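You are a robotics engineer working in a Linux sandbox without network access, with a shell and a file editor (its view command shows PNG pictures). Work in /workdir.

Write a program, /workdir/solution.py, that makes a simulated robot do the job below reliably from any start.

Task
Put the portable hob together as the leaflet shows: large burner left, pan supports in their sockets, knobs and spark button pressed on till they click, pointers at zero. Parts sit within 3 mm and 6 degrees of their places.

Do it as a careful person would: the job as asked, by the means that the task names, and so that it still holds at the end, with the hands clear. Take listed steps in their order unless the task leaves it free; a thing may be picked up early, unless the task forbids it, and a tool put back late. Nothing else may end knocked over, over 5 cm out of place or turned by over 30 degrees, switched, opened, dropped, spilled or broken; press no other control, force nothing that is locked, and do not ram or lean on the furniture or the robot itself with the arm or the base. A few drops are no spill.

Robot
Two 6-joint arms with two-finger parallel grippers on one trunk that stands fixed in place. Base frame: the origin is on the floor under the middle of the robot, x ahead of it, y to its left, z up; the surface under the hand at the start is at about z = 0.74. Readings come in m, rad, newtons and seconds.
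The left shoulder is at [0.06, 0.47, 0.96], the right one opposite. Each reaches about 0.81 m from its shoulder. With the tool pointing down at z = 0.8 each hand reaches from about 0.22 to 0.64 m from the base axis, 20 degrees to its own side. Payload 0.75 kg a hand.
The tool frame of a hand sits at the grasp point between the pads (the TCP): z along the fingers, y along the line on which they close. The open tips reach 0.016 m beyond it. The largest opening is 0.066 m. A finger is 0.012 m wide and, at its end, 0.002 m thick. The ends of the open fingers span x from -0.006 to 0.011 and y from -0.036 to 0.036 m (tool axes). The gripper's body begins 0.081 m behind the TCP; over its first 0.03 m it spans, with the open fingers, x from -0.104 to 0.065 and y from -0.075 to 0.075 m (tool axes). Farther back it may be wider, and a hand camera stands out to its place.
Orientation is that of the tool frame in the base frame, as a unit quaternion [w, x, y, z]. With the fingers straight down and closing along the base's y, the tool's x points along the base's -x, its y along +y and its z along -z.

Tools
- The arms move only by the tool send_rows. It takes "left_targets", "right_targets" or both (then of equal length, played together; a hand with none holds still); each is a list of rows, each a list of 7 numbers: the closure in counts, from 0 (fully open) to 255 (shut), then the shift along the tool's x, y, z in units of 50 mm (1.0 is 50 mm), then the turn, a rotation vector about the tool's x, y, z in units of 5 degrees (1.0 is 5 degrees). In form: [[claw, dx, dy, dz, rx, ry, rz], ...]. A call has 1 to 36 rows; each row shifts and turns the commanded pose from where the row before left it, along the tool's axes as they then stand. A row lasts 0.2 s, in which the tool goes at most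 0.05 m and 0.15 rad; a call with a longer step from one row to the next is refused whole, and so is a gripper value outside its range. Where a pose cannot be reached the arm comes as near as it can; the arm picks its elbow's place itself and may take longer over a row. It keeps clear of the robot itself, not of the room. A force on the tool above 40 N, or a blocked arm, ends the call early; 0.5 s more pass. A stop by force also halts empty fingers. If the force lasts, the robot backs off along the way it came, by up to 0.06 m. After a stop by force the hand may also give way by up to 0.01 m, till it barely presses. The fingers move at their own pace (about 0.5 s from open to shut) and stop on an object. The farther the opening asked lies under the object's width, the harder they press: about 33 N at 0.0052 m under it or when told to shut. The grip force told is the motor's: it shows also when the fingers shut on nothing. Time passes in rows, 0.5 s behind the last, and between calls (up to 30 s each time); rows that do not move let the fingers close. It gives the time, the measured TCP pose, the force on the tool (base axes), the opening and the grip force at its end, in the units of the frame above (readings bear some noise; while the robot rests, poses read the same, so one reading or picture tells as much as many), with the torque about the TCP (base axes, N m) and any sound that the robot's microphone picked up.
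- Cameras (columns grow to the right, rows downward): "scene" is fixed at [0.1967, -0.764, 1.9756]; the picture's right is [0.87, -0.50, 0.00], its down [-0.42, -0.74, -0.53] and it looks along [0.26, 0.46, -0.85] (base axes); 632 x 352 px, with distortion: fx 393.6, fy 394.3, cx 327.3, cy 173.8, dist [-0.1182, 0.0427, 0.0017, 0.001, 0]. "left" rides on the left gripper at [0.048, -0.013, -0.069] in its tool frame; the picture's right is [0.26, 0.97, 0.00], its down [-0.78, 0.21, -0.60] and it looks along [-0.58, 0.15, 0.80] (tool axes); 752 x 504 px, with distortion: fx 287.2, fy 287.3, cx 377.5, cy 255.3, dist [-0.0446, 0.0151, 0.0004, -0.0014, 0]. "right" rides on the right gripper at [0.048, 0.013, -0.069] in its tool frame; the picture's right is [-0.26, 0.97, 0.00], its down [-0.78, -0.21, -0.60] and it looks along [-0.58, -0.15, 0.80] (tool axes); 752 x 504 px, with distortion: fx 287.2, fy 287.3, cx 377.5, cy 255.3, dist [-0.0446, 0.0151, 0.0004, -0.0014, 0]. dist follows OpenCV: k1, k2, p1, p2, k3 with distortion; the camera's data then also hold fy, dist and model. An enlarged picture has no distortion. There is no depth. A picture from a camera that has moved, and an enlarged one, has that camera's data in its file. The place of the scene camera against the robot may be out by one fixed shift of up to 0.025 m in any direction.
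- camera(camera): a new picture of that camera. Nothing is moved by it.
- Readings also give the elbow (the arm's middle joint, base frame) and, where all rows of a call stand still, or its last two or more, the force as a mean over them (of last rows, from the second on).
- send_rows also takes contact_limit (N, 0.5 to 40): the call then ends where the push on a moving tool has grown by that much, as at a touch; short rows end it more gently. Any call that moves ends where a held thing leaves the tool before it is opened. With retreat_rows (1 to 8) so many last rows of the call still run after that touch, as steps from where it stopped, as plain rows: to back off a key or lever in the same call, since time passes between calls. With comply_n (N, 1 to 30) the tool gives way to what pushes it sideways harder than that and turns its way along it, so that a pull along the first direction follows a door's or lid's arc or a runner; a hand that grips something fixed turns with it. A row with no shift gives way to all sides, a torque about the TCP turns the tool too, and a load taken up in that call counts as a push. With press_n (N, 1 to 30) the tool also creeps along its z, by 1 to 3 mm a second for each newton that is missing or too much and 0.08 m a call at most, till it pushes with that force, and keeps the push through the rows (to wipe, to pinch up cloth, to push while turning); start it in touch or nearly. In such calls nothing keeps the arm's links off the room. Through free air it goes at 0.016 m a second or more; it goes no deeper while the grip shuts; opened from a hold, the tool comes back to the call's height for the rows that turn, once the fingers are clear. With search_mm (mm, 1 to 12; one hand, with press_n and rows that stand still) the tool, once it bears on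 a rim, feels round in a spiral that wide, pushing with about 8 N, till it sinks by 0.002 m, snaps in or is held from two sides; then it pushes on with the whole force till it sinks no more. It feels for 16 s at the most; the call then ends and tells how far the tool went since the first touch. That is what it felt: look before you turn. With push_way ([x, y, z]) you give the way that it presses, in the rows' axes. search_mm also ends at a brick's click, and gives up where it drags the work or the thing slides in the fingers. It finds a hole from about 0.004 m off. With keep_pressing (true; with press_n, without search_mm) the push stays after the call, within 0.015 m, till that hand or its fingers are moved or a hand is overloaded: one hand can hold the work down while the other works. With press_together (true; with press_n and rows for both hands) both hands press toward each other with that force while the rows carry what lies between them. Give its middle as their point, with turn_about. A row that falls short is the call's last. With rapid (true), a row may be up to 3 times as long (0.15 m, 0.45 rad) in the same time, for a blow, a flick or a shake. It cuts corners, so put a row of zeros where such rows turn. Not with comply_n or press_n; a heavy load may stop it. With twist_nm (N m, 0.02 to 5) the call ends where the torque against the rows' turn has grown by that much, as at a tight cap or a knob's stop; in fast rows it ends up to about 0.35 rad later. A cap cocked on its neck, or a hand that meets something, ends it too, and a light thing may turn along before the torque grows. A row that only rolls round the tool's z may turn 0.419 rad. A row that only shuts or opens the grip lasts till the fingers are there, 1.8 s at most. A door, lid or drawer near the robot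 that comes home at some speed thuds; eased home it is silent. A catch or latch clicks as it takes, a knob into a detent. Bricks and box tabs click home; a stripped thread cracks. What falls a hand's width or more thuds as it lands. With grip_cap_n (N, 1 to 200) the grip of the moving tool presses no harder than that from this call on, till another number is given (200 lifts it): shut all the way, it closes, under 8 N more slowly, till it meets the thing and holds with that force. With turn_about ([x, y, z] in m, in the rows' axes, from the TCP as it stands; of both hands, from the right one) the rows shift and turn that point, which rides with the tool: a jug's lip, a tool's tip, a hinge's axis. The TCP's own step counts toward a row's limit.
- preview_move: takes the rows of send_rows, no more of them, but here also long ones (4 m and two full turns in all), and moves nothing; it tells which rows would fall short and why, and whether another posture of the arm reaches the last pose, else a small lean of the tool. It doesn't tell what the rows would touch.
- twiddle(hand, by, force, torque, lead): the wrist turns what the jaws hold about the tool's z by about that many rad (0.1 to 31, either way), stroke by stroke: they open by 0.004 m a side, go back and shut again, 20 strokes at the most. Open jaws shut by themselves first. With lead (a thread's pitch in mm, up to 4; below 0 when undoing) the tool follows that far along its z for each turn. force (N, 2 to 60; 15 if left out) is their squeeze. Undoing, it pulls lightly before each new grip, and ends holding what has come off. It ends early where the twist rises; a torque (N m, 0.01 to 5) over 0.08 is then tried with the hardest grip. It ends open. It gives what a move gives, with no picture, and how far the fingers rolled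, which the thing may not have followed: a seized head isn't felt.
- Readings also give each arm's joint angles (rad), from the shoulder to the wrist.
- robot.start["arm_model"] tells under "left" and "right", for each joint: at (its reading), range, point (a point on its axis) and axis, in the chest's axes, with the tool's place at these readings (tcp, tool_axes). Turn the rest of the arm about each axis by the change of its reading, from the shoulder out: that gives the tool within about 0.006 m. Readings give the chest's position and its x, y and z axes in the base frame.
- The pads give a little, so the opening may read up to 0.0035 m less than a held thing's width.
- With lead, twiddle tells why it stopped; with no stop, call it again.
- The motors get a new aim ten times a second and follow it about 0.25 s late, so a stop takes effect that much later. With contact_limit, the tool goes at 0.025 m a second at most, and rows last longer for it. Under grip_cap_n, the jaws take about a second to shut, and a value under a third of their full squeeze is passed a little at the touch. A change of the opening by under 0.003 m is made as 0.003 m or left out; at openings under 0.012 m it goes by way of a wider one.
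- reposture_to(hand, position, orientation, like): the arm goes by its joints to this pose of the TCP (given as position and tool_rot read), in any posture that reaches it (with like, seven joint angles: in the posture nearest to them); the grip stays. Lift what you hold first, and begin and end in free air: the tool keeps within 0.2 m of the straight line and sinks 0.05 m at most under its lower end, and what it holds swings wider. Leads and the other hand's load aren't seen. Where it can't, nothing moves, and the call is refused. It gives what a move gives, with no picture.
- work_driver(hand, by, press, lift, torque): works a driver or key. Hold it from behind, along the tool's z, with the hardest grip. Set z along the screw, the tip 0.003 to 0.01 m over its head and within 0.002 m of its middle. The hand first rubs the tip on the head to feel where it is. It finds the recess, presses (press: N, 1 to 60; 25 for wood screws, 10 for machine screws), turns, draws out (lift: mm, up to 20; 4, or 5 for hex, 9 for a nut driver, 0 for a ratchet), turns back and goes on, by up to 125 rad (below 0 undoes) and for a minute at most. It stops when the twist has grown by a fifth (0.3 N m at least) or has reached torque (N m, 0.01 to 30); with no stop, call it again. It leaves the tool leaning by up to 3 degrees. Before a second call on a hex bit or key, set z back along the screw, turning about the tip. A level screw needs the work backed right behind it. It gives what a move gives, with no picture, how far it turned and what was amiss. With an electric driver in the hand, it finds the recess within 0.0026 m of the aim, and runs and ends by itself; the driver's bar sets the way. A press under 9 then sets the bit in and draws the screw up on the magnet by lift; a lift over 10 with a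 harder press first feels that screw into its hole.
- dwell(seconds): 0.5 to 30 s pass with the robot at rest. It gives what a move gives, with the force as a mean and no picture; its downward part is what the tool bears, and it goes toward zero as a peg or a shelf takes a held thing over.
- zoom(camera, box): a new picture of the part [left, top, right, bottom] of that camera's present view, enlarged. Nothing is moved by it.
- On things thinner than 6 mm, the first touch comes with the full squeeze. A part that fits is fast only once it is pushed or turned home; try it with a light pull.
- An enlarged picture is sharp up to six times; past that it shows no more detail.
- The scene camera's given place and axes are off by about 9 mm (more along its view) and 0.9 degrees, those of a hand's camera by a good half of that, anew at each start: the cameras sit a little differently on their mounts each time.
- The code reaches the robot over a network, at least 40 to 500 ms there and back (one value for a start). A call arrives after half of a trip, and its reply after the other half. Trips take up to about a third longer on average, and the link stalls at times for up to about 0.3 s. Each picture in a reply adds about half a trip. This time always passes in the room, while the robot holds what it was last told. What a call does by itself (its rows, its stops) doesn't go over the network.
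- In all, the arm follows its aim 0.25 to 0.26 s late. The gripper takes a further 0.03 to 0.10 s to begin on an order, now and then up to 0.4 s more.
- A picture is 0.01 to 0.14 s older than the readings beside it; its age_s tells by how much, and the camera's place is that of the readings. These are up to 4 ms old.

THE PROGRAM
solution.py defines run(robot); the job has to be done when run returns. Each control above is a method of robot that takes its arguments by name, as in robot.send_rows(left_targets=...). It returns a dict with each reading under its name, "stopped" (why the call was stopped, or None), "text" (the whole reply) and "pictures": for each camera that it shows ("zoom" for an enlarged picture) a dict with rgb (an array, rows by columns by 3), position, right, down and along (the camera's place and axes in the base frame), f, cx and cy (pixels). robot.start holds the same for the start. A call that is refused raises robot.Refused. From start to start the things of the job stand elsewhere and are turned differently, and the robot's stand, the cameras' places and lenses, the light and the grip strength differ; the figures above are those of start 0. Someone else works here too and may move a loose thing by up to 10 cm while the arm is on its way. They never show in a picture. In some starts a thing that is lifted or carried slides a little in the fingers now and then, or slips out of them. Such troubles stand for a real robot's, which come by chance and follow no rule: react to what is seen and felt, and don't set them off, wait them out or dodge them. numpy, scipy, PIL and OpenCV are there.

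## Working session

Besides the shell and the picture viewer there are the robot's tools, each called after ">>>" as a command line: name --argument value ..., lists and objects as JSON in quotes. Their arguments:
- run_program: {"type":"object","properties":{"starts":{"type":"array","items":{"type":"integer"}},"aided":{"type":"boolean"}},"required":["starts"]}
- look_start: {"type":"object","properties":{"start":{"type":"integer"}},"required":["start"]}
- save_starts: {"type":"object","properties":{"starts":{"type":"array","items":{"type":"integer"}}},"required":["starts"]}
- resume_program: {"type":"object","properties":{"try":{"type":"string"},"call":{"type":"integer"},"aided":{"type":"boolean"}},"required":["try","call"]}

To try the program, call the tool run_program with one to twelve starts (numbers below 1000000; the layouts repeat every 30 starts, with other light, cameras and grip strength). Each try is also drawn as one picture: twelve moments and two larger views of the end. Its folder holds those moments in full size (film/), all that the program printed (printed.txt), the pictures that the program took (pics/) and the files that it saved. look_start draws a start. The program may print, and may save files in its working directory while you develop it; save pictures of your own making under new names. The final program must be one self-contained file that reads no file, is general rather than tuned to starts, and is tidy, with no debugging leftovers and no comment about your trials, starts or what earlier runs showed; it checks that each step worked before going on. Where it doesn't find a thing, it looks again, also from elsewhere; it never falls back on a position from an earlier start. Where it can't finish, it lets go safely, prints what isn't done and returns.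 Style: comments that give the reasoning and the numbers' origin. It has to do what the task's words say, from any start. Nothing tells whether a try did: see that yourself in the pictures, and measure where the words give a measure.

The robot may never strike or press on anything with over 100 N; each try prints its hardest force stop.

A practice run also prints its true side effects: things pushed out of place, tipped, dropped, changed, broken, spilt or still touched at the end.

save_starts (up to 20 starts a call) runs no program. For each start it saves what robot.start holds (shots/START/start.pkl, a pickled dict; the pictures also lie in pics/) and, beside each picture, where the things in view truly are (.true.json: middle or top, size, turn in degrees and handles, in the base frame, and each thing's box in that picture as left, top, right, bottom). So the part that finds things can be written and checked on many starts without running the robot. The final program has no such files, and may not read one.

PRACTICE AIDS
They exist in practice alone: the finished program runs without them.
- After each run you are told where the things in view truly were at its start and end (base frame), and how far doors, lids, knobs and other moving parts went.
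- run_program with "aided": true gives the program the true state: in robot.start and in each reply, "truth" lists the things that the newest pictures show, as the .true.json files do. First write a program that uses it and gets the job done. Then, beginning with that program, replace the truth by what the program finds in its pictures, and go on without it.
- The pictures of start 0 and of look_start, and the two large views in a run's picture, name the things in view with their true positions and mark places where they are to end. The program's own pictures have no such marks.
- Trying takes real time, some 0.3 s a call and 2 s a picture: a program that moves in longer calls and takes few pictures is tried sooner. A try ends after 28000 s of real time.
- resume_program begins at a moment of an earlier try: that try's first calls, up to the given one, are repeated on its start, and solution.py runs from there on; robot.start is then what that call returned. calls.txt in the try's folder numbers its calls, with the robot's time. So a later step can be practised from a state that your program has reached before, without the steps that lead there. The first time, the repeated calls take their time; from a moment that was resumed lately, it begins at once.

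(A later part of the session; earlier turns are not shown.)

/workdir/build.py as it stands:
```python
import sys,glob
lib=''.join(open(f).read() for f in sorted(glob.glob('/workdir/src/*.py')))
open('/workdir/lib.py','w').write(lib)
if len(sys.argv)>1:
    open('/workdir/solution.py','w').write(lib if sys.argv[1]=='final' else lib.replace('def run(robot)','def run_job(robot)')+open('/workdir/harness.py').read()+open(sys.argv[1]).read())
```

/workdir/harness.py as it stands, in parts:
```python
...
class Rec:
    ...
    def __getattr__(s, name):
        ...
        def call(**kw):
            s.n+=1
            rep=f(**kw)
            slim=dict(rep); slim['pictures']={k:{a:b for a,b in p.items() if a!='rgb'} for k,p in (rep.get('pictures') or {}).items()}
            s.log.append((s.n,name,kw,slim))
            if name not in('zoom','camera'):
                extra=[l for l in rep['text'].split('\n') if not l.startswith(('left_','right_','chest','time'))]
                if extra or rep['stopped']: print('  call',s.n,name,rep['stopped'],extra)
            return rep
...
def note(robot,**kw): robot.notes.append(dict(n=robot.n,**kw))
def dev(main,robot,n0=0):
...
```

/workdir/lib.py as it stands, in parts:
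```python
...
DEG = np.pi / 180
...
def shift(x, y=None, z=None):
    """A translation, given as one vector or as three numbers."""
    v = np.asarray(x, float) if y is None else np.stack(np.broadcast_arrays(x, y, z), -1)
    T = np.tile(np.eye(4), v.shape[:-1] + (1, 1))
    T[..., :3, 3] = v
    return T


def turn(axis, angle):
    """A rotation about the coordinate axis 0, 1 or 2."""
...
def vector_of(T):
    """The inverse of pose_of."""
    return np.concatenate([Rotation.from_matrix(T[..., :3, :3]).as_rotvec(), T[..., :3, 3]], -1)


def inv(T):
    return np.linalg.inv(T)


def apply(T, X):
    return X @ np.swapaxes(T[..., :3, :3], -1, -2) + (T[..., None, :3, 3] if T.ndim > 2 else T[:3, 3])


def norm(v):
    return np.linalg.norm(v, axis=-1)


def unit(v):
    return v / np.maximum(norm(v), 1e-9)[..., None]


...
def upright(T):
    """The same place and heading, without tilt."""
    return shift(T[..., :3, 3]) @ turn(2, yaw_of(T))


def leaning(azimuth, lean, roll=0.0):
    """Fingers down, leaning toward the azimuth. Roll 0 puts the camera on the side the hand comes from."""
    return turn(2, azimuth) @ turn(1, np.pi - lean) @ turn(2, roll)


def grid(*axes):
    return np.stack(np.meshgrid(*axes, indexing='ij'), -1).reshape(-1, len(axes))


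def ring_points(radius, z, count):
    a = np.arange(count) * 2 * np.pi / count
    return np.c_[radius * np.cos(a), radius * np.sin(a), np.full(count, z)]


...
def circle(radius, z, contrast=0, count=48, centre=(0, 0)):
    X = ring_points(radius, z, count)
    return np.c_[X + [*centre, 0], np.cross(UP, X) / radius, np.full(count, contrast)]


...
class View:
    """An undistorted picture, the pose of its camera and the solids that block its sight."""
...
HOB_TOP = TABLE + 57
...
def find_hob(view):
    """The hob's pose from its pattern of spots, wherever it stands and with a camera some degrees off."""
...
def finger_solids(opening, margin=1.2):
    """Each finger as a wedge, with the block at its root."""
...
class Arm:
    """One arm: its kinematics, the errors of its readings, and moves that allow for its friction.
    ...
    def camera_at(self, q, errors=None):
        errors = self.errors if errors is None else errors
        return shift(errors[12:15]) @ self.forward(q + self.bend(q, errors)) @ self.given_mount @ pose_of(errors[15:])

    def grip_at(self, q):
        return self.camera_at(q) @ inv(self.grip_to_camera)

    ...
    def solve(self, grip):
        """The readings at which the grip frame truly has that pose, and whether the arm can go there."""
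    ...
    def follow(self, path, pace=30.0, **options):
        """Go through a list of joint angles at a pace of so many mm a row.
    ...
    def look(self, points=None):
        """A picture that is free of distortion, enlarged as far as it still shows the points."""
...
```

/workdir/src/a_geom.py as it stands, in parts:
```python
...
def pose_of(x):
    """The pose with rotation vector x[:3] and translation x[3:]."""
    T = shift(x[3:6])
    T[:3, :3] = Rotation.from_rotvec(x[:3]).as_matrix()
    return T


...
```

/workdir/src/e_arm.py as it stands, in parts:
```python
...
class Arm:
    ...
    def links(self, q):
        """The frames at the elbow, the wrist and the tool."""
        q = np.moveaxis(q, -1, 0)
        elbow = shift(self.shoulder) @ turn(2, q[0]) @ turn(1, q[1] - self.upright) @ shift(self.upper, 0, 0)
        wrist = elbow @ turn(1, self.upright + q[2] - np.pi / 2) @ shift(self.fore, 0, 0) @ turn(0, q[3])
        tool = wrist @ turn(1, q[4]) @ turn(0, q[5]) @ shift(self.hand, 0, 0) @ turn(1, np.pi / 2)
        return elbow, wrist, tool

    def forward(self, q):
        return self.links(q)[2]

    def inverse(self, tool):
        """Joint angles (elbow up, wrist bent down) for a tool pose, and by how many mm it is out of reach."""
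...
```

```bash
cd /workdir && python - <<'E'
import json,glob,collections
seen=collections.defaultdict(list)
for s in range(30):
    T={}
    for f in glob.glob(f'shots/{s}/pics/*.true.json'):
        for t in json.load(open(f))['things']: T[(t['name'],tuple(t['centre']))]=t
    for (n,c),t in T.items():
        if not any(k in n for k in('liner','burner','knob','button','flame','support','hob')): seen[n].append((s,c,t['size'],t['yaw']))
for n,v in seen.items(): print(n,len(v),v[:6])
E
cat > src/f_room.py <<'E'


# ---------------------------------------------------------------- keeping clear

def hand_points(opening):
    """Points on the hand's underside, in the grip frame: fingers, their rail, the camera, the block opposite."""
    back = np.array([0, 3, 6, 10, 15, 21, 28, 36, 45, 55, 66, 78.0])[:, None]
    edges = [((4.95, 0), (0.37, 0.1)), ((-4.95, 0), (-0.36, 0.1)), ((4.95, 2.1), (0.21, 0.44)), ((-4.95, 2.1), (-0.21, 0.44))]
    finger = np.vstack([[x, y + opening / 2, 0] + back * [dx, dy, -1] for (x, y), (dx, dy) in edges])
    rail = grid([-30, 26], np.linspace(-75, 75, 11), [-95])
    camera = grid([38, 63], [-25, 0, 25], [-82, -105])
    block = grid([-67, -87, -106], [-22, 0, 22], [-106, -130])
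    wrist = np.vstack([ring_points(40, z, 8) for z in (-170, -220)])
    return np.vstack([finger, finger * [1, -1, 1], rail, camera, block, wrist])
E
cat > x1.py <<'E'
def calibrate(arm, hob):
    Q=np.array([s[0] for s in arm.sightings])
    def errors(x):
        H=hob@shift(x[-3],x[-2],0)@turn(2,x[-1])
        d=vector_of(inv(np.array([s[1] for s in arm.sightings]))@inv(arm.camera_at(Q,x[:-3]))@H)
        return np.r_[np.einsum('nij,nj->ni',np.array([s[2] for s in arm.sightings]),d).ravel(),x[:-3]/arm.SPREAD,x[-3:]/[100,100,1]]
    s=least_squares(errors,np.r_[arm.errors,0,0,0],x_scale=np.r_[arm.SPREAD,10,10,.05]);x=s.x
    arm.errors=x[:-3]; return hob@shift(x[-3],x[-2],0)@turn(2,x[-1]), s.cost
def sight(arm,fit):
    cov=np.linalg.inv(fit.information+np.eye(6)*1e-6)+np.diag([.002]*3+[.5]*3)**2
    arm.sightings.append((arm.q.copy(),inv(fit.view.camera)@fit.pose,np.linalg.inv(np.linalg.cholesky(cov))))
def go(arm,T,robot):
    q,ok=arm.solve(T); assert ok,q
    arm.follow([q],pace=45); note(robot,kind='move',side=arm.side,goal=q,q=arm.q,command=arm.command)
def main(robot):
    print(os.getcwd(),os.path.exists('/workdir/lib.py'))
    rng=np.random.default_rng(1)
    L,R=Arm(robot,'left'),Arm(robot,'right')
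    park={a:shift(330,a.shoulder[1]*.9,1030)@leaning(0,0.1) for a in(L,R)}
    go(L,park[L],robot)
    for a in (R,L):
        sg=np.sign(a.shoulder[1])
        go(a,shift(480,-130 if a is R else 50,1010)@leaning(-sg*(0.7 if a is R else 0.9),0.6,0)@np.eye(4) if 0 else shift(470,-150 if a is R else 30,1010)@leaning(-sg*1.1,0.6,np.pi),robot)
        v=a.look(); fit=find_hob(v); print(a.side,'first',fit and (fit.support,fit.count,vector_of(fit.pose)))
        sight(a,fit); hob,c=calibrate(a,upright(fit.pose)); hob[2,3]=HOB_TOP; hob,c=calibrate(a,hob)
        n=4000
        T=leaning(rng.uniform(-1.5,1.5,n),rng.uniform(0,.85,n),rng.uniform(-np.pi,np.pi,n))
        aim=apply(hob,np.c_[rng.uniform(-60,0,n),rng.uniform(-40,40,n),np.zeros(n)])
        C=T@a.grip_to_camera; ray=C[:,:3,:3]@unit(np.array([0,-.42,1]))
        T[:,:3,3]=aim-ray*rng.uniform(150,300,n)[:,None]-C[:,:3,3]
        q,ok=a.solve(T); P=apply(T,hand_points(66))
        ok&=(P[...,2].min(1)>850)&(P[...,0].max(1)<680)&(ray[:,2]<-.7)&(np.abs(q[:,3])<2)
        q=q[ok];T=T[ok];print('cands',len(q))
        for k in range(22):
            D=np.min([norm((q-s[0])*[3,3,3,1,2,1]) for s in a.sightings],0)-0.25*norm(q-a.q)
            for i in np.argsort(-D)[k%2*20:]:
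                P=apply(a.grip_at(np.linspace(a.q,q[i],12)),hand_points(66))
                if P[...,2].min()>845 and P[...,0].max()<690: break
            go(a,T[i],robot); v=a.look(); fit=find_hob(v)
            note(robot,kind='view',side=a.side,q=a.q,command=a.command,camera=v.camera)
            if fit:
                pred=vector_of(inv(hob)@fit.pose); sight(a,fit); hob,c=calibrate(a,hob)
                print(k,a.q,round(fit.support,2),fit.count,'pred',pred[:3]/DEG,pred[3:],'cost',round(c,1))
            else: print(k,a.q,'none'); q=np.delete(q,i,0);T=np.delete(T,i,0)
        print(a.side,'errors',a.errors[:12]/DEG,a.errors[12:15],a.errors[15:18]/DEG,a.errors[18:],vector_of(hob))
        go(a,shift(470,-150 if a is R else 30,1010)@leaning(-sg*1.1,0.6,np.pi),robot)
        go(a,shift(350,-250 if a is R else 250,1030)@leaning(-sg*.6,0.1),robot);go(a,park[a],robot)
def run(robot): dev(main,robot)
E
python build.py x1.py && python -c "
from lib import *
import pickle
class R: pass
r=R(); r.start=pickle.load(open('shots/0/start.pkl','rb'))
for h in('left','right'):
    a=Arm(r,h);sg=np.sign(a.shoulder[1]);print(a.solve(shift(470,-150 if h=='right' else 30,1010)@leaning(-sg*1.1,0.6,np.pi)),a.solve(shift(330,a.shoulder[1]*.9,1030)@leaning(0,0.1)))
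"
```

```text
(array([-0.75028318,  0.45128788,  1.17621295, -0.23901667,  0.95649576,
       -2.70967479]), np.True_) (array([-0.18550239, -0.34238304,  1.97208668,  0.0186442 ,  1.41362038,
       -0.18751531]), np.True_)
(array([0.53536942, 0.19596513, 1.56126782, 0.39603084, 0.89986055,
       2.40555934]), np.True_) (array([ 0.18550158, -0.34245803,  1.97195176, -0.0186435 ,  1.41383025,
        0.18751053]), np.True_)
```

>>> run_program --starts '[0,5,13,21]'

```text
start 0: the program ran to its end; ended at 135 s after 50 calls; force stops 0; side effects: none; picture: runs/009_start0/film.png
truly, at the start (base frame, m): portable hob middle [0.561, -0.106, 0.776], turned -87.0 degrees; drip liner middle [0.457, 0.29, 0.755], turned -89.0 degrees; large burner head middle [0.575, 0.168, 0.765], turned -89.0 degrees; large flame ring middle [0.567, -0.358, 0.756], turned -90.0 degrees; large burner cap middle [0.479, -0.358, 0.754], turned -90.0 degrees; pan support middle [0.442, -0.482, 0.779], turned -90.0 degrees; drip liner middle [0.617, 0.294, 0.755], turned -89.0 degrees; small burner head middle [0.66, 0.17, 0.765], turned -89.0 degrees; small flame ring middle [0.402, -0.358, 0.756], turned -90.0 degrees; small burner cap middle [0.649, -0.358, 0.754], turned -90.0 degrees; pan support middle [0.612, -0.482, 0.779], turned -90.0 degrees; hob knob middle [0.5, 0.161, 0.761], turned -64.0 degrees; hob knob middle [0.405, 0.159, 0.761], turned -129.0 degrees; spark button middle [0.452, 0.2, 0.757], turned -179.0 degrees; drip liner board middle [0.538, 0.247, 0.752], turned -89.0 degrees; pan support board middle [0.527, -0.44, 0.744], turned -90.0 degrees
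truly, at the end (base frame, m): portable hob middle [0.561, -0.106, 0.776], turned -87.0 degrees; drip liner middle [0.457, 0.29, 0.755], turned -89.0 degrees; large burner head middle [0.575, 0.168, 0.765], turned -89.0 degrees; large flame ring middle [0.567, -0.358, 0.756], turned -90.0 degrees; large burner cap middle [0.479, -0.358, 0.754], turned -90.0 degrees; pan support middle [0.442, -0.482, 0.779], turned -90.0 degrees; drip liner middle [0.617, 0.294, 0.755], turned -89.0 degrees; small burner head middle [0.66, 0.17, 0.765], turned -89.0 degrees; small flame ring middle [0.402, -0.358, 0.756], turned -90.0 degrees; small burner cap middle [0.649, -0.358, 0.754], turned -90.0 degrees; pan support middle [0.612, -0.482, 0.779], turned -90.0 degrees; hob knob middle [0.5, 0.161, 0.761], turned -64.0 degrees; hob knob middle [0.405, 0.159, 0.761], turned -129.0 degrees; spark button middle [0.452, 0.2, 0.757], turned -179.0 degrees; pan support board middle [0.527, -0.44, 0.744], turned -90.0 degrees; portable hob leaflet middle [0.829, -0.202, 0.873], turned -85.0 degrees
Traceback (most recent call last):
  File "solution.py", line 632, in dev
    try: main(rec)
         ~~~~^^^^^
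  File "solution.py", line 676, in main
    go(a,T[i],robot); v=a.look(); fit=find_hob(v)
    ~~^^^^^^^^^^^^^^
  File "solution.py", line 650, in go
    q,ok=arm.solve(T); assert ok,q
                              ^^
AssertionError: [ 0.72  0.96  0.48 -0.16  1.55  2.94]
calls 50 cpu 16

start 5: the program ran to its end; ended at 208 s after 66 calls; force stops 0; side effects: none; picture: runs/009_start5/film.png
truly, at the start (base frame, m): portable hob middle [0.561, -0.11, 0.776], turned -90.0 degrees; drip liner middle [0.481, 0.301, 0.755], turned -96.0 degrees; large burner head middle [0.584, 0.165, 0.765], turned -96.0 degrees; large flame ring middle [0.568, -0.36, 0.756], turned -91.0 degrees; large burner cap middle [0.48, -0.359, 0.754], turned -91.0 degrees; pan support middle [0.441, -0.483, 0.779], turned -91.0 degrees; drip liner middle [0.641, 0.285, 0.755], turned -96.0 degrees; small burner head middle [0.668, 0.157, 0.765], turned -96.0 degrees; small flame ring middle [0.403, -0.358, 0.756], turned -91.0 degrees; small burner cap middle [0.65, -0.361, 0.754], turned -91.0 degrees; pan support middle [0.611, -0.485, 0.779], turned -91.0 degrees; hob knob middle [0.509, 0.167, 0.761], turned -71.0 degrees; hob knob middle [0.414, 0.177, 0.761], turned -136.0 degrees; spark button middle [0.465, 0.212, 0.757], turned 174.0 degrees; drip liner board middle [0.557, 0.248, 0.752], turned -96.0 degrees; pan support board middle [0.527, -0.442, 0.744], turned -91.0 degrees
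truly, at the end (base frame, m): portable hob middle [0.561, -0.11, 0.776], turned -90.0 degrees; drip liner middle [0.481, 0.301, 0.755], turned -96.0 degrees; large burner head middle [0.584, 0.165, 0.765], turned -96.0 degrees; large flame ring middle [0.568, -0.36, 0.756], turned -91.0 degrees; large burner cap middle [0.48, -0.359, 0.754], turned -91.0 degrees; pan support middle [0.441, -0.483, 0.779], turned -91.0 degrees; drip liner middle [0.641, 0.285, 0.755], turned -96.0 degrees; small burner head middle [0.668, 0.157, 0.765], turned -96.0 degrees; small flame ring middle [0.403, -0.358, 0.756], turned -91.0 degrees; small burner cap middle [0.65, -0.361, 0.754], turned -91.0 degrees; pan support middle [0.611, -0.485, 0.779], turned -91.0 degrees; hob knob middle [0.509, 0.167, 0.761], turned -71.0 degrees; hob knob middle [0.414, 0.177, 0.761], turned -136.0 degrees; spark button middle [0.465, 0.212, 0.757], turned 174.0 degrees; drip liner board middle [0.557, 0.248, 0.752], turned -96.0 degrees; pan support board middle [0.527, -0.442, 0.744], turned -91.0 degrees
Traceback (most recent call last):
  File "solution.py", line 632, in dev
    try: main(rec)
         ~~~~^^^^^
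  File "solution.py", line 676, in main
    go(a,T[i],robot); v=a.look(); fit=find_hob(v)
    ~~^^^^^^^^^^^^^^
  File "solution.py", line 650, in go
    q,ok=arm.solve(T); assert ok,q
                              ^^
AssertionError: [-1.06  1.03  0.48  0.49  1.19 -1.91]
calls 66 cpu 20

start 13: the program ran to its end; ended at 116 s after 35 calls; force stops 0; side effects: none; picture: runs/009_start13/film.png
truly, at the start (base frame, m): portable hob middle [0.501, -0.152, 0.776], turned -92.0 degrees; drip liner middle [0.434, 0.258, 0.755], turned -93.0 degrees; large burner head middle [0.542, 0.128, 0.765], turned -93.0 degrees; large flame ring middle [0.517, -0.408, 0.756], turned -90.0 degrees; large burner cap middle [0.429, -0.408, 0.754], turned -90.0 degrees; pan support middle [0.392, -0.532, 0.779], turned -90.0 degrees; drip liner middle [0.593, 0.25, 0.755], turned -93.0 degrees; small burner head middle [0.627, 0.123, 0.765], turned -93.0 degrees; small flame ring middle [0.352, -0.408, 0.756], turned -90.0 degrees; small burner cap middle [0.599, -0.408, 0.754], turned -90.0 degrees; pan support middle [0.562, -0.532, 0.779], turned -90.0 degrees; hob knob middle [0.467, 0.126, 0.761], turned -68.0 degrees; hob knob middle [0.372, 0.131, 0.761], turned -133.0 degrees; spark button middle [0.422, 0.169, 0.757], turned 177.0 degrees; pan support board middle [0.477, -0.49, 0.744], turned -90.0 degrees; drip liner board middle [0.511, 0.209, 0.752], turned -93.0 degrees
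truly, at the end (base frame, m): portable hob middle [0.501, -0.152, 0.776], turned -92.0 degrees; drip liner middle [0.434, 0.258, 0.755], turned -93.0 degrees; large burner head middle [0.542, 0.128, 0.765], turned -93.0 degrees; large flame ring middle [0.517, -0.408, 0.756], turned -90.0 degrees; large burner cap middle [0.429, -0.408, 0.754], turned -90.0 degrees; pan support middle [0.392, -0.532, 0.779], turned -90.0 degrees; drip liner middle [0.593, 0.25, 0.755], turned -93.0 degrees; small burner head middle [0.627, 0.123, 0.765], turned -93.0 degrees; small burner cap middle [0.599, -0.408, 0.754], turned -90.0 degrees; pan support middle [0.562, -0.532, 0.779], turned -90.0 degrees; hob knob middle [0.467, 0.126, 0.761], turned -68.0 degrees; hob knob middle [0.372, 0.131, 0.761], turned -133.0 degrees; spark button middle [0.422, 0.169, 0.757], turned 177.0 degrees; portable hob leaflet middle [0.797, -0.157, 0.873], turned -87.0 degrees; pan support board middle [0.477, -0.49, 0.744], turned -90.0 degrees; drip liner board middle [0.511, 0.209, 0.752], turned -93.0 degrees
Traceback (most recent call last):
  File "solution.py", line 632, in dev
    try: main(rec)
         ~~~~^^^^^
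  File "solution.py", line 676, in main
    go(a,T[i],robot); v=a.look(); fit=find_hob(v)
    ~~^^^^^^^^^^^^^^
  File "solution.py", line 650, in go
    q,ok=arm.solve(T); assert ok,q
                              ^^
AssertionError: [ 0.65  1.03  0.48 -0.01  1.63 -0.16]
calls 35 cpu 10

start 21: the program ran to its end; ended at 230 s after 72 calls; force stops 0; side effects: none; picture: runs/009_start21/film.png
truly, at the start (base frame, m): portable hob middle [0.514, -0.104, 0.776], turned -87.0 degrees; drip liner middle [0.464, 0.318, 0.755], turned -101.0 degrees; large burner head middle [0.554, 0.173, 0.765], turned -101.0 degrees; large flame ring middle [0.567, -0.358, 0.756], turned -90.0 degrees; large burner cap middle [0.479, -0.358, 0.754], turned -90.0 degrees; pan support middle [0.442, -0.482, 0.779], turned -90.0 degrees; drip liner middle [0.621, 0.287, 0.755], turned -101.0 degrees; small burner head middle [0.637, 0.157, 0.765], turned -101.0 degrees; small flame ring middle [0.402, -0.358, 0.756], turned -90.0 degrees; small burner cap middle [0.649, -0.358, 0.754], turned -90.0 degrees; pan support middle [0.612, -0.482, 0.779], turned -90.0 degrees; hob knob middle [0.479, 0.183, 0.761], turned -76.0 degrees; hob knob middle [0.386, 0.201, 0.761], turned -141.0 degrees; spark button middle [0.44, 0.231, 0.757], turned 169.0 degrees; drip liner board middle [0.534, 0.258, 0.752], turned -101.0 degrees
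truly, at the end (base frame, m): portable hob middle [0.514, -0.104, 0.776], turned -87.0 degrees; drip liner middle [0.464, 0.318, 0.755], turned -101.0 degrees; large burner head middle [0.554, 0.173, 0.765], turned -101.0 degrees; large flame ring middle [0.567, -0.358, 0.756], turned -90.0 degrees; large burner cap middle [0.479, -0.358, 0.754], turned -90.0 degrees; pan support middle [0.442, -0.482, 0.779], turned -90.0 degrees; drip liner middle [0.621, 0.287, 0.755], turned -101.0 degrees; small burner head middle [0.637, 0.157, 0.765], turned -101.0 degrees; small flame ring middle [0.402, -0.358, 0.756], turned -90.0 degrees; small burner cap middle [0.649, -0.358, 0.754], turned -90.0 degrees; pan support middle [0.612, -0.482, 0.779], turned -90.0 degrees; hob knob middle [0.479, 0.183, 0.761], turned -76.0 degrees; hob knob middle [0.386, 0.201, 0.761], turned -141.0 degrees; spark button middle [0.44, 0.231, 0.757], turned 169.0 degrees; drip liner board middle [0.534, 0.258, 0.752], turned -101.0 degrees; pan support board middle [0.527, -0.44, 0.744], turned -90.0 degrees
Traceback (most recent call last):
  File "solution.py", line 632, in dev
    try: main(rec)
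         ~~~~^^^^^
  File "solution.py", line 676, in main
    go(a,T[i],robot); v=a.look(); fit=find_hob(v)
    ~~^^^^^^^^^^^^^^
  File "solution.py", line 650, in go
    q,ok=arm.solve(T); assert ok,q
                              ^^
AssertionError: [-0.99  0.56  1.47  0.25  0.27 -3.01]
calls 72 cpu 21
```

```bash
cd /workdir && cut -c1-200 runs/009_start21/log.txt | grep -v '^  ' ; head -30 runs/009_start0/log.txt | cut -c1-200; ls runs/009_start0/pics | head -20
```

```text
/workdir/runs/009_start21 True
right first (0.9802371541501976, 248, array([  0.03,  -0.05,   0.11, 546.92, -99.34, 810.26]))
cands 2272
0 [ 1.04  0.96  0.52 -0.61  1.72 -2.9 ] 0.99 233 pred [-2.8   5.29 -0.19] [-6.63 -3.64 -6.47] cost 2.9
1 [ 0.72  0.18  1.9   0.12  0.5  -2.91] 1.0 158 pred [-0.22  0.6   0.01] [-0.14  0.59 -0.03] cost 4.7
2 [ 0.91  1.06  0.45 -0.34  1.82  1.73] 0.99 171 pred [-0.18  0.07  0.12] [-3.42  0.91 -3.57] cost 7.7
3 [ 1.2   0.46  1.55 -0.83  1.27 -0.73] 0.99 229 pred [ 0.12  0.29 -0.36] [-0.81 -0.29 -0.32] cost 11.1
4 [ 0.87  0.13  2.15 -1.22  0.36 -0.64] 0.98 237 pred [ 0.1  -0.11 -0.01] [0.57 1.02 1.36] cost 12.8
5 [ 0.68  0.82  0.76  0.04  1.49 -0.67] 0.98 168 pred [0.12 0.01 0.17] [ 0.23 -1.03 -0.58] cost 15.3
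6 [ 0.26  0.27  1.75  0.77  1.   -0.61] 0.91 232 pred [0.35 0.08 0.22] [-0.69  0.1  -0.85] cost 19.3
7 [ 0.68  0.63  1.18 -0.04  1.22 -2.89] 0.98 169 pred [ 0.34  0.13 -0.02] [-0.77 -0.19 -0.52] cost 23.3
8 [ 0.16  0.34  1.59  0.74  1.06 -2.97] 0.95 237 pred [ 0.47 -0.09  0.09] [-0.19  0.19  0.63] cost 28.3
9 [ 1.13  0.24  1.77 -0.85  1.   -2.39] 1.0 260 pred [-0.15  0.27 -0.15] [-0.5   0.13  0.17] cost 31.1
10 [ 0.53 -0.07  2.25  1.12  0.24  0.93] 0.97 250 pred [ 0.15 -0.07  0.02] [ 0.24 -0.17  0.16] cost 31.7
11 [ 0.73  0.4   1.78 -0.26  0.41  0.7 ] 0.96 170 pred [ 0.04 -0.06  0.05] [ 0.01 -0.01  0.02] cost 31.9
12 [ 1.03  0.49  1.14 -0.33  1.45  1.28] 0.91 221 pred [ 0.16  0.17 -0.1 ] [ 0.63 -0.35  0.2 ] cost 34.5
13 [ 0.69  0.7   1.02 -0.05  1.4   2.86] 0.99 175 pred [0.17 0.03 0.05] [-1.01 -0.09 -0.53] cost 37.6
14 [ 1.12  0.15  2.02 -0.95  0.74  2.85] 0.96 185 pred [ 0.06 -0.13 -0.02] [0.42 0.78 0.47] cost 39.4
15 [ 0.88  0.47  1.58 -0.49  0.94  2.1 ] 0.99 170 pred [ 0.07 -0.01  0.02] [-0.52  0.63 -0.03] cost 40.7
16 [0.49 0.54 1.28 0.45 1.1  0.34] 0.96 212 pred [0.19 0.03 0.02] [-0.09 -0.34 -0.06] cost 41.9
17 [0.66 0.72 0.9  0.12 1.44 0.72] 0.98 229 pred [ 0.19 -0.05  0.08] [ 0.09 -0.69 -0.49] cost 44.3
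18 [ 1.19  0.8   1.01 -0.72  1.54 -0.4 ] 0.96 177 pred [-0.03  0.07 -0.17] [-0.2   0.75 -0.49] cost 46.4
19 [ 0.71  0.17  1.6   0.02  1.06 -0.23] 0.94 241 pred [-0.02  0.23 -0.08] [ 0.35 -0.57 -0.55] cost 49.0
20 [ 0.55  0.53  1.42  0.41  0.84 -1.57] 0.65 108 pred [ 0.16  0.11 -0.17] [-0.29 -2.36  0.57] cost 60.7
21 [ 0.89  0.52  1.13 -0.28  1.42 -1.25] 0.98 219 pred [0.37 0.08 0.02] [-0.36 -0.04 -0.18] cost 63.0
right errors [ 0.    0.33 -0.28 -3.18  0.95  5.73 -0.   -0.32  0.36  0.16 -0.66 -0.  ] [ 0.  0. -1.] [-0.18 -0.69 -0.22] [-0.64 -4.54  3.23] [   0.      0.      0.05  543.43 -112.07  797.  ]
left first (0.9327731092436975, 222, array([  -0.08,    0.07,    0.14,  537.03, -110.51,  811.06]))
cands 431
0 [-1.05  1.04  0.47  0.34  1.29  2.51] 0.99 207 pred [-0.09 -0.67 -0.33] [ 1.46 -3.3   3.91] cost 1.6
1 [-0.91  0.47  1.38  0.02  0.58  1.61] 1.0 208 pred [-0.21 -0.   -0.13] [3.15 3.44 0.5 ] cost 2.6
2 [-0.94  0.93  0.59  0.03  1.12 -0.86] 0.94 203 pred [0.4  0.09 0.1 ] [-2.11  0.11 -0.93] cost 4.2
3 [-1.02  0.64  1.16  0.25  0.85 -1.11] 0.95 207 pred [-0.18 -0.12  0.09] [ 0.61 -1.44  1.41] cost 7.9
4 [-0.8   0.36  1.67 -0.55  0.29 -1.46] 0.98 215 pred [-0.18 -0.03 -0.04] [-0.02 -1.75  1.04] cost 10.4
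5 [-1.06  0.89  0.81  0.52  1.04 -2.44] 0.95 148 pred [-0.13 -0.04  0.01] [ 0.03 -0.37  1.3 ] cost 13.0
Traceback (most recent call last):
AssertionError: [-0.99  0.56  1.47  0.25  0.27 -3.01]
/workdir/runs/009_start0 True
  call 1 send_rows None ["left joints allow a turn about the tool's z of: [3.142, -2.793]"]
  call 2 send_rows None ["right joints allow a turn about the tool's z of: [0.524, -5.411]"]
right first (0.8744769874476988, 209, array([  0.  ,  -0.07,   0.06, 601.84, -98.16, 822.82]))
cands 1579
  call 4 send_rows None ["right joints allow a turn about the tool's z of: [3.142, -2.793]"]
  call 5 send_rows None ["right joints allow a turn about the tool's z of: [5.76, -0.349]"]
  call 6 send_rows None ["right joints allow a turn about the tool's z of: [5.76, -0.175]"]
0 [ 1.13  1.06  0.43 -0.85  1.74 -2.82] 0.97 240 pred [-1.67  1.69  2.28] [ -1.99  13.31 -11.28] cost 1.8
  call 8 send_rows None ["right joints allow a turn about the tool's z of: [5.236, -0.698]"]
1 [ 0.89 -0.05  2.11 -0.82  0.5  -2.25] 0.97 268 pred [-0.13  0.22 -0.08] [-0.51 -3.42  1.24] cost 2.8
  call 10 send_rows None ["right joints allow a turn about the tool's z of: [5.76, -0.175]"]
2 [ 0.15  0.57  1.23  0.65  1.16 -2.82] 0.97 236 pred [0.15 0.13 0.18] [-0.97  0.77 -0.75] cost 3.7
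  call 12 send_rows None ["right joints allow a turn about the tool's z of: [2.094, -3.84]"]
  call 13 send_rows None ["right joints allow a turn about the tool's z of: [1.745, -4.189]"]
3 [0.71 0.83 0.58 0.03 1.51 1.25] 0.88 200 pred [0.25 0.1  0.04] [-0.49  0.02  0.02] cost 4.7
  call 15 send_rows None ["right joints allow a turn about the tool's z of: [3.84, -2.269]"]
  call 16 send_rows None ["right joints allow a turn about the tool's z of: [3.84, -2.269]"]
4 [ 1.11  0.54  1.37 -0.89  1.25 -0.8 ] 0.97 228 pred [-0.04  0.07 -0.1 ] [ 0.44 -0.84  0.36] cost 5.3
  call 18 send_rows None ["right joints allow a turn about the tool's z of: [4.363, -1.571]"]
5 [ 0.66  0.83  0.75 -0.08  1.36 -1.46] 0.96 191 pred [-0.07 -0.12 -0.1 ] [ 0.78 -1.32  0.92] cost 9.5
  call 20 send_rows None ["right joints allow a turn about the tool's z of: [3.316, -2.793]"]
6 [ 0.43  0.24  2.05  1.11  0.35 -0.21] 0.95 200 pred [ 0.07 -0.07 -0.04] [-0.27  0.31  0.76] cost 10.6
  call 22 send_rows None ["right joints allow a turn about the tool's z of: [2.793, -3.142]"]
7 [0.55 0.32 1.42 0.17 0.97 0.19] 0.84 195 pred [-0.02  0.16 -0.05] [ 0.52 -0.14 -0.19] cost 11.5
  call 24 send_rows None ["right joints allow a turn about the tool's z of: [5.411, -0.524]"]
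  call 25 send_rows None ["right joints allow a turn about the tool's z of: [5.411, -0.524]"]
8 [ 0.77  0.51  1.52 -0.34  0.51 -2.47] 0.85 106 pred [ 0.9   0.04 -0.04] [ 0.29 -0.27 -1.72] cost 25.1
  call 27 send_rows None ["right joints allow a turn about the tool's z of: [5.934, 0.0]"]
9 [ 0.94  0.68  1.19 -0.58  1.12 -2.99] 0.98 197 pred [ 0.03 -0.01  0.06] [-0.65  0.48 -0.63] cost 26.9
000_left.json
000_left.png
000_right.json
000_right.png
000_scene.json
000_scene.png
004_zoom.json
004_zoom.png
010_zoom.json
010_zoom.png
013_zoom.json
013_zoom.png
016_zoom.json
016_zoom.png
020_zoom.json
020_zoom.png
024_zoom.json
024_zoom.png
026_zoom.json
026_zoom.png
```

```bash
cd /workdir && sed -i "s/if not l.startswith(('left_','right_','chest','time'))/if not l.startswith(('left_','right_','chest','time')) and 'joints allow' not in l/" harness.py && cat > off.py <<'E'
from lib import *
import pickle,json,os,glob
np.set_printoptions(precision=2,suppress=True,linewidth=220)
class Log:
    def __init__(s,d):
        s.d=d if os.path.isdir(d) else glob.glob(f'/workdir/runs/{d}*')[0]; x=pickle.load(open(s.d+'/log.pkl','rb')); s.start=x['start']; s.log=x['log']; s.notes=x['notes']; s.by={l[0]:l for l in s.log}
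        s.files=sorted(glob.glob(s.d+'/pics/*_zoom.png')); zs=[l[0] for l in s.log if l[1]=='zoom']; s.file=dict(zip(zs,s.files[-len(zs):] if zs else []))
    def pic(s,n):
        p=dict(s.by[n][3]['pictures']['zoom']); p['rgb']=cv2.imread(s.file[n])[...,::-1].copy(); return p
def draw(rgb,pts,col=(0,255,0),scale=1,gamma=1):
    im=np.clip(rgb,0,255); im=(255*(im/255.)**gamma).astype(np.uint8); im=cv2.resize(im,None,fx=scale,fy=scale,interpolation=cv2.INTER_CUBIC)
    for u in np.asarray(pts).reshape(-1,2):
        if np.all(np.abs(u)<5000): cv2.circle(im,tuple(np.round(((u+0.5)*scale-0.5)*16).astype(int)),14,col,-1,cv2.LINE_AA,4)
    return im
def tile(ims,cols,out='/workdir/v/m.png',scale=1):
    h=max(i.shape[0] for i in ims);w=max(i.shape[1] for i in ims);M=np.zeros((h*((len(ims)+cols-1)//cols),w*cols,3),np.uint8)
    for k,i in enumerate(ims): M[k//cols*h:k//cols*h+i.shape[0],k%cols*w:k%cols*w+i.shape[1]]=i
    if scale!=1: M=cv2.resize(M,None,fx=scale,fy=scale,interpolation=cv2.INTER_AREA)
    cv2.imwrite(out,M[...,::-1])
E
cat > study.py <<'E'
from off import *
D={}
for s in (0,5,13,21):
    L=Log(f'009_start{s}'); print(s,len(L.files),len(L.file),list(L.file.items())[:2],L.pic(list(L.file)[0])['f'])
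    for side in('right','left'):
        a=Arm(L,side); rows=[]
        for n in L.notes:
            if n['kind']=='view' and n['side']==side:
                v=View(L.pic(n['n']),n['camera']); a.q=n['q']
                v.blinds=[(n['camera']@inv(a.grip_to_camera),x) for x in finger_solids(66)]
                f=find_hob(v)
                if f and f.support>.8: rows.append(dict(q=n['q'],cmd=n['command'],CH=inv(v.camera)@f.pose,info=f.information,pose=f.pose,n=n['n']))
        if len(rows)>5: D[s,side]=(L.start,rows)
pickle.dump(D,open('study.pkl','wb'))
for s in (0,5,13,21):
    L=Log(f'009_start{s}'); last={}
    E=[];H=[];LAG=[]
    for n in L.notes:
        if n['kind']=='move':
            if n['side'] in last and n['side']=='right': E.append(n['q']-n['goal']);H.append(np.sign(n['goal']-last[n['side']]));LAG.append(n['q']-n['command'])
            last[n['side']]=n['q']
    E,H,LAG=map(np.array,(E,H,LAG))
    print(s,'rms',np.sqrt((E**2).mean(0))*1e3)
    for sg in(1,-1): print('  lag',sg,np.array([LAG[H[:,j]==sg,j].mean() for j in range(6)])*1e3,np.array([LAG[H[:,j]==sg,j].std() for j in range(6)])*1e3)
E
python study.py
```

```text
0 22 22 [(3, '/workdir/runs/009_start0/pics/004_zoom.png'), (7, '/workdir/runs/009_start0/pics/010_zoom.png')] 278.3
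5 28 28 [(3, '/workdir/runs/009_start5/pics/004_zoom.png'), (7, '/workdir/runs/009_start5/pics/010_zoom.png')] 278.3
13 15 15 [(3, '/workdir/runs/009_start13/pics/004_zoom.png'), (7, '/workdir/runs/009_start13/pics/010_zoom.png')] 278.3
21 30 30 [(3, '/workdir/runs/009_start21/pics/004_zoom.png'), (7, '/workdir/runs/009_start21/pics/010_zoom.png')] 278.3
0 rms [ 4.44 15.51 18.92 14.98  9.94 14.04]
  lag 1 [ -1.02  -1.68  -5.68   6.26   2.75 -12.33] [ 1.97  8.63  4.92  9.97  6.3  11.72]
  lag -1 [ 1.07 17.39 -4.32  3.43  5.48  0.72] [ 2.08  8.27 13.24 11.11  5.05  5.02]
5 rms [ 3.26 16.1  23.23  8.24 14.07 10.8 ]
  lag 1 [-2.21  8.36 -9.66 -3.88  8.51 -2.92] [ 1.85 10.27  4.75  5.38  6.5   5.36]
  lag -1 [  3.37  21.94 -17.91   1.26   4.65   1.93] [ 3.25  6.43 15.83  4.75  4.02  8.17]
13 rms [ 4.09 12.56 11.22 13.93 10.78 18.36]
  lag 1 [  0.19   1.43  -8.42 -10.34  -0.22   7.09] [ 1.87  6.1   7.25  8.39  4.32 14.51]
  lag -1 [  5.6   19.63   3.1  -10.33   6.53   7.94] [ 3.44  7.47 10.76  9.84  8.63  3.59]
21 rms [ 5.28 10.87 13.78  7.41  8.81  8.  ]
  lag 1 [-0.93 -2.46 -4.48  3.2   0.83 -4.45] [2.35 5.5  3.8  5.45 6.21 5.14]
  lag -1 [-0.13 15.14  1.22  4.04  5.22  1.22] [ 2.77  4.37 10.97  4.38  4.54  4.93]
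```

```bash
cd /workdir && cat > study2.py <<'E'
from off import *
D=pickle.load(open('study.pkl','rb'))
class R: pass
def feats(a,Q):
    elbow,wrist,tool=a.links(Q); tip=tool[:,:3,3]; com=apply(tool,np.array([[-10,0,-110.]]))[:,0]
    ax=[elbow[:,:3,1],elbow[:,:3,1],wrist[:,:3,0],wrist[:,:3,1],tool[:,:3,2]]; pl=[a.shoulder,elbow[:,:3,3],wrist[:,:3,3],wrist[:,:3,3],wrist[:,:3,3]]
    lev=lambda P,k: np.cross(P-pl[k],ax[k])[:,2]/1000
    tau=np.zeros((len(Q),6))
    for k in range(5): tau[:,k+1]=0.9*lev(com,k)
    tau[:,1]+=0.8*lev(elbow[:,:3,3]*.7+a.shoulder*.3,0)+0.8*lev((elbow[:,:3,3]+wrist[:,:3,3])/2,0); tau[:,2]+=0.8*lev((elbow[:,:3,3]+wrist[:,:3,3])/2,1)
    return tau*9.81
for name,pri in (('off',(0,0,0,0)),('sag',(1,0,0,0)),('sag+gsign',(1,1,0,0)),('sag+dir',(1,0,1,0)),('sag+sin',(1,0,0,1)),('all',(1,1,1,0))):
  tot=0;print(name)
  for key,(st,rows) in D.items():
    if len(rows)<12: continue
    r=R();r.start=st;a=Arm(r,key[1]);Q=np.array([x['q'] for x in rows]);tau=feats(a,Q)
    H=np.sign(np.diff(Q,axis=0,prepend=Q[:1]));CH=np.array([x['CH'] for x in rows]);W=np.array([np.linalg.inv(np.linalg.cholesky(np.linalg.inv(x['info'])+np.diag([.0012]*3+[.3]*3)**2)) for x in rows])
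    S=np.r_[np.full(6,.1),pri[0]*np.array([0,.005,.01,.03,.03,.1])+1e-9,np.full(6,pri[1]*.01+1e-9),np.full(6,pri[2]*.01+1e-9),np.full(12,pri[3]*.01+1e-9),[.015]*3,[10]*3,[100,100,10,1]]
    h0=upright(rows[0]['pose']);h0[2,3]=797
    def res(y,raw=False):
        x=y*S;q=Q+x[:6]+x[6:12]*tau+x[12:18]*np.tanh(tau/.05)+x[18:24]*H+x[24:30]*np.sin(Q)+x[30:36]*np.cos(Q)
        C=a.forward(q)@a.given_mount@pose_of(x[36:42]);d=vector_of(inv(CH)@inv(C)@h0@shift(x[42:45])@turn(2,x[45]))
        return d if raw else np.r_[np.einsum('nij,nj->ni',W,d).ravel(),y]
    s=least_squares(res,np.zeros(46),loss='soft_l1',f_scale=2);x=s.x*S;tot+=s.cost;d=res(s.x,True)
    print('  ',key,len(rows),'cost',round(s.cost),'rms',d[:,:3].std(0)/DEG,d[:,3:].std(0),'off',x[:6]/DEG,*([ 'sag',x[6:12]*1e3,'gs',x[12:18]*1e3,'dir',x[18:24]*1e3,'z',round(x[44],1)] if name=='all' else []))
  print(tot)
E
python study2.py
```

```text
off
   (0, 'right') 21 cost 92 rms [0.21 0.08 0.06] [0.47 0.49 0.66] off [ 0.35  0.12 -0.37  0.35  2.85  2.16]
   (5, 'right') 22 cost 66 rms [0.09 0.09 0.05] [0.31 0.35 0.43] off [ 0.27 -0.18  0.1  -1.22 -0.77  2.46]
   (13, 'right') 14 cost 52 rms [0.1  0.11 0.04] [0.26 0.45 0.43] off [-0.07  0.05 -0.04  0.59  0.51  1.36]
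   (21, 'right') 21 cost 88 rms [0.13 0.1  0.07] [0.54 0.39 0.43] off [ 0.3   0.05 -0.03 -3.16  0.91  5.82]
298.62853220423347
sag
   (0, 'right') 21 cost 89 rms [0.21 0.07 0.06] [0.49 0.47 0.63] off [ 0.35  0.11 -0.03  0.35  2.88  2.18]
   (5, 'right') 22 cost 48 rms [0.05 0.07 0.05] [0.27 0.35 0.38] off [ 0.27 -0.32 -0.35 -1.22 -0.81  2.45]
   (13, 'right') 14 cost 36 rms [0.05 0.07 0.04] [0.29 0.43 0.4 ] off [-0.07  0.06  0.28  0.64  0.58  1.33]
   (21, 'right') 21 cost 79 rms [0.14 0.1  0.08] [0.5  0.3  0.42] off [ 0.3   0.32  0.35 -3.18  0.94  5.85]
251.53719810452532
sag+gsign
   (0, 'right') 21 cost 88 rms [0.21 0.08 0.06] [0.49 0.46 0.62] off [ 0.34  0.11 -0.07  0.34  2.88  2.2 ]
   (5, 'right') 22 cost 46 rms [0.06 0.07 0.05] [0.24 0.38 0.37] off [ 0.26 -0.33 -0.43 -1.22 -0.81  2.45]
   (13, 'right') 14 cost 35 rms [0.05 0.07 0.04] [0.29 0.4  0.4 ] off [-0.07  0.07  0.29  0.64  0.6   1.32]
   (21, 'right') 21 cost 77 rms [0.13 0.1  0.08] [0.48 0.29 0.43] off [ 0.3   0.31  0.32 -3.18  0.95  5.85]
245.93415906986164
sag+dir
   (0, 'right') 21 cost 85 rms [0.21 0.08 0.06] [0.46 0.48 0.61] off [ 0.35  0.03 -0.05  0.34  2.9   2.18]
   (5, 'right') 22 cost 45 rms [0.05 0.07 0.05] [0.25 0.34 0.4 ] off [ 0.27 -0.38 -0.26 -1.22 -0.79  2.45]
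   (13, 'right') 14 cost 26 rms [0.04 0.07 0.04] [0.26 0.31 0.33] off [-0.07  0.03  0.03  0.63  0.6   1.35]
   (21, 'right') 21 cost 74 rms [0.14 0.09 0.07] [0.47 0.27 0.43] off [ 0.3   0.17  0.49 -3.19  0.98  5.87]
230.67748281168855
sag+sin
   (0, 'right') 21 cost 79 rms [0.21 0.06 0.05] [0.45 0.38 0.61] off [ 0.13 -0.16  0.44  0.47  2.69  2.19]
   (5, 'right') 22 cost 44 rms [0.05 0.07 0.05] [0.27 0.32 0.35] off [ 0.26 -0.15 -0.61 -1.39 -0.61  2.45]
   (13, 'right') 14 cost 26 rms [0.04 0.06 0.04] [0.27 0.25 0.34] off [-0.14  0.94  0.32  0.66  0.83  1.4 ]
   (21, 'right') 21 cost 72 rms [0.13 0.1  0.06] [0.42 0.28 0.42] off [ 0.27 -0.49  0.89 -3.21  1.11  5.86]
219.64433175701603
all
   (0, 'right') 21 cost 84 rms [0.21 0.08 0.06] [0.45 0.49 0.61] off [ 0.35 -0.   -0.09  0.33  2.9   2.2 ] sag [ -0.     0.12  -1.02   2.8    0.76 -17.78] gs [ 0.    0.   -0.02 -0.62 -0.6   0.73] dir [ 0.12 -0.15  0.49  0.06  0.71  0.45] z 1.7
   (5, 'right') 22 cost 44 rms [0.05 0.07 0.04] [0.23 0.36 0.39] off [ 0.27 -0.37 -0.34 -1.22 -0.8   2.44] sag [-0.    0.15  2.64  5.26  5.18 24.53] gs [-0.   -0.07 -0.06  0.11 -0.64 -2.8 ] dir [0.31 0.15 0.27 0.36 0.08 0.09] z 0.7
   (13, 'right') 14 cost 26 rms [0.04 0.07 0.04] [0.26 0.31 0.33] off [-0.07  0.03  0.04  0.63  0.6   1.35] sag [-0.    0.1  -0.95 -7.43 -1.86 22.77] gs [ 0.    0.    0.01 -0.19  0.16 -0.92] dir [ 0.49  0.85  1.28 -0.38  0.71 -0.54] z 1.3
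   (21, 'right') 21 cost 72 rms [0.14 0.09 0.08] [0.45 0.24 0.44] off [ 0.3   0.16  0.45 -3.19  0.98  5.87] sag [ -0.    -0.1   -2.83   1.73   0.39 -79.71] gs [ 0.    0.03  0.08 -0.82 -0.37  5.08] dir [ 0.34  0.11  0.65  0.09  0.76 -0.12] z 1.5
226.4637169892749
```

```bash
cd /workdir && cat > t.py <<'E'
from off import *
for s in (0,21):
    L=Log(f'009_start{s}');a=Arm(L,'right');out=[]
    for n in L.notes:
        if n['kind']=='view' and n['side']=='right':
            p=L.by[n['n']][3]['pictures']['zoom'];C=shift(1000*np.array(p['position']));C[:3,:3]=Rotation.from_matrix(np.array([p[k] for k in('right','down','along')]).T).as_matrix()
            q,_=a.inverse(C@inv(a.given_mount));out.append((q-n['q'])*1e3)
    print(np.array(out).T.round(1)); print(p['position'].tolist(),p['right'].tolist())
E
python t.py; cat runs/009_start0/calls.txt | head -12 | cut -c1-200
```

```text
[[ -1.6  -2.2   0.5   0.2  -1.9   0.    0.1  -0.   -0.2  -1.6   0.2  -0.3  -2.7  -0.5  -0.6   0.3  -0.1   0.9  -2.   -1.1   1.9]
 [-22.9   2.3   4.5   4.5   1.6   7.    2.8   1.9   4.2   3.2   2.4   3.1   2.5   2.2   4.9   2.7   1.6   2.7   2.5   1.4   1.6]
 [ 44.8  -5.2  -9.3  -9.5  -5.1 -11.9  -4.1  -2.8  -8.1  -8.1  -6.2  -6.9  -5.9  -6.1  -7.5  -6.5  -3.6  -3.9  -2.5  -5.8  -4.6]
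 [  4.7   8.2  -1.2  -0.2   2.5   2.4  -6.5  -0.6   5.9   2.4  -8.3   0.3   5.2  -0.2   1.2  -1.    5.9  -1.7   0.2   0.2 -13.7]
 [-14.2   0.3   3.9   6.    1.4   5.8  -0.1   2.1   4.3   5.    2.6   3.5   2.3   1.6   3.6   3.4   2.9   1.7   1.9   3.5   1.1]
 [ 16.1  -6.8   4.5   2.5  -5.   -1.1   8.3   1.7  -4.   -3.6   9.2   2.1  -5.8   0.9  -1.8   2.9  -4.5   2.6  -0.4  -0.4  16.4]]
[0.4487, -0.2625, 1.061] [0.5694, -0.8155, -0.1038]
[[  0.5   2.   -0.5   0.4   0.7   1.4   1.1   1.2   2.1  -0.9  -1.7  -0.3  -0.4  -0.3  -3.4  -1.8  -0.6  -0.3   0.3   1.4   2.5   2. ]
 [-12.   -0.6 -16.7   0.2   0.9  -0.3  -0.1  -4.8  -3.   -2.1   2.7   1.1  -0.8  -6.3  -1.2  -1.3   2.    0.5  -0.9   0.1  -0.9  -1.1]
 [ 26.    3.1  30.6   0.8   0.2   0.9  -0.8   9.2   5.3   4.2  -0.8  -3.3   2.1  11.    2.4   2.3  -1.6  -1.3   2.2  -1.    0.2   3.6]
 [  1.2   1.4   1.8  -2.7  -5.6  -0.1  -0.8  -1.4  -0.2  -2.5  12.    5.2   0.6  -0.5  -0.7   0.6   0.3   0.8  -2.7  -0.4  -0.1  -2.4]
 [-11.6  -4.4 -16.3  -1.8  -0.1  -0.6   0.   -6.7  -2.   -5.1   3.6   2.1  -2.1  -7.4  -5.6  -2.6   1.8   1.4  -1.2   0.4  -0.4  -3.5]
 [  7.2  -0.8   5.2   1.8   5.4   0.9   3.3  -0.    0.3   2.4 -12.6  -4.5  -1.9  -0.5  -1.6  -1.5  -1.3  -0.2   1.6  -0.2   2.4   3. ]]
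[0.424, -0.1436, 1.0507] [-0.9149, -0.347, -0.2063]
1 3.1 s send_rows
2 9.1 s send_rows
3 9.1 s zoom
4 17.7 s send_rows
5 25.6 s send_rows
6 26.9 s send_rows
7 27.0 s zoom
8 30.6 s send_rows
9 30.7 s zoom
10 36.0 s send_rows
11 36.1 s zoom
12 44.4 s send_rows
```

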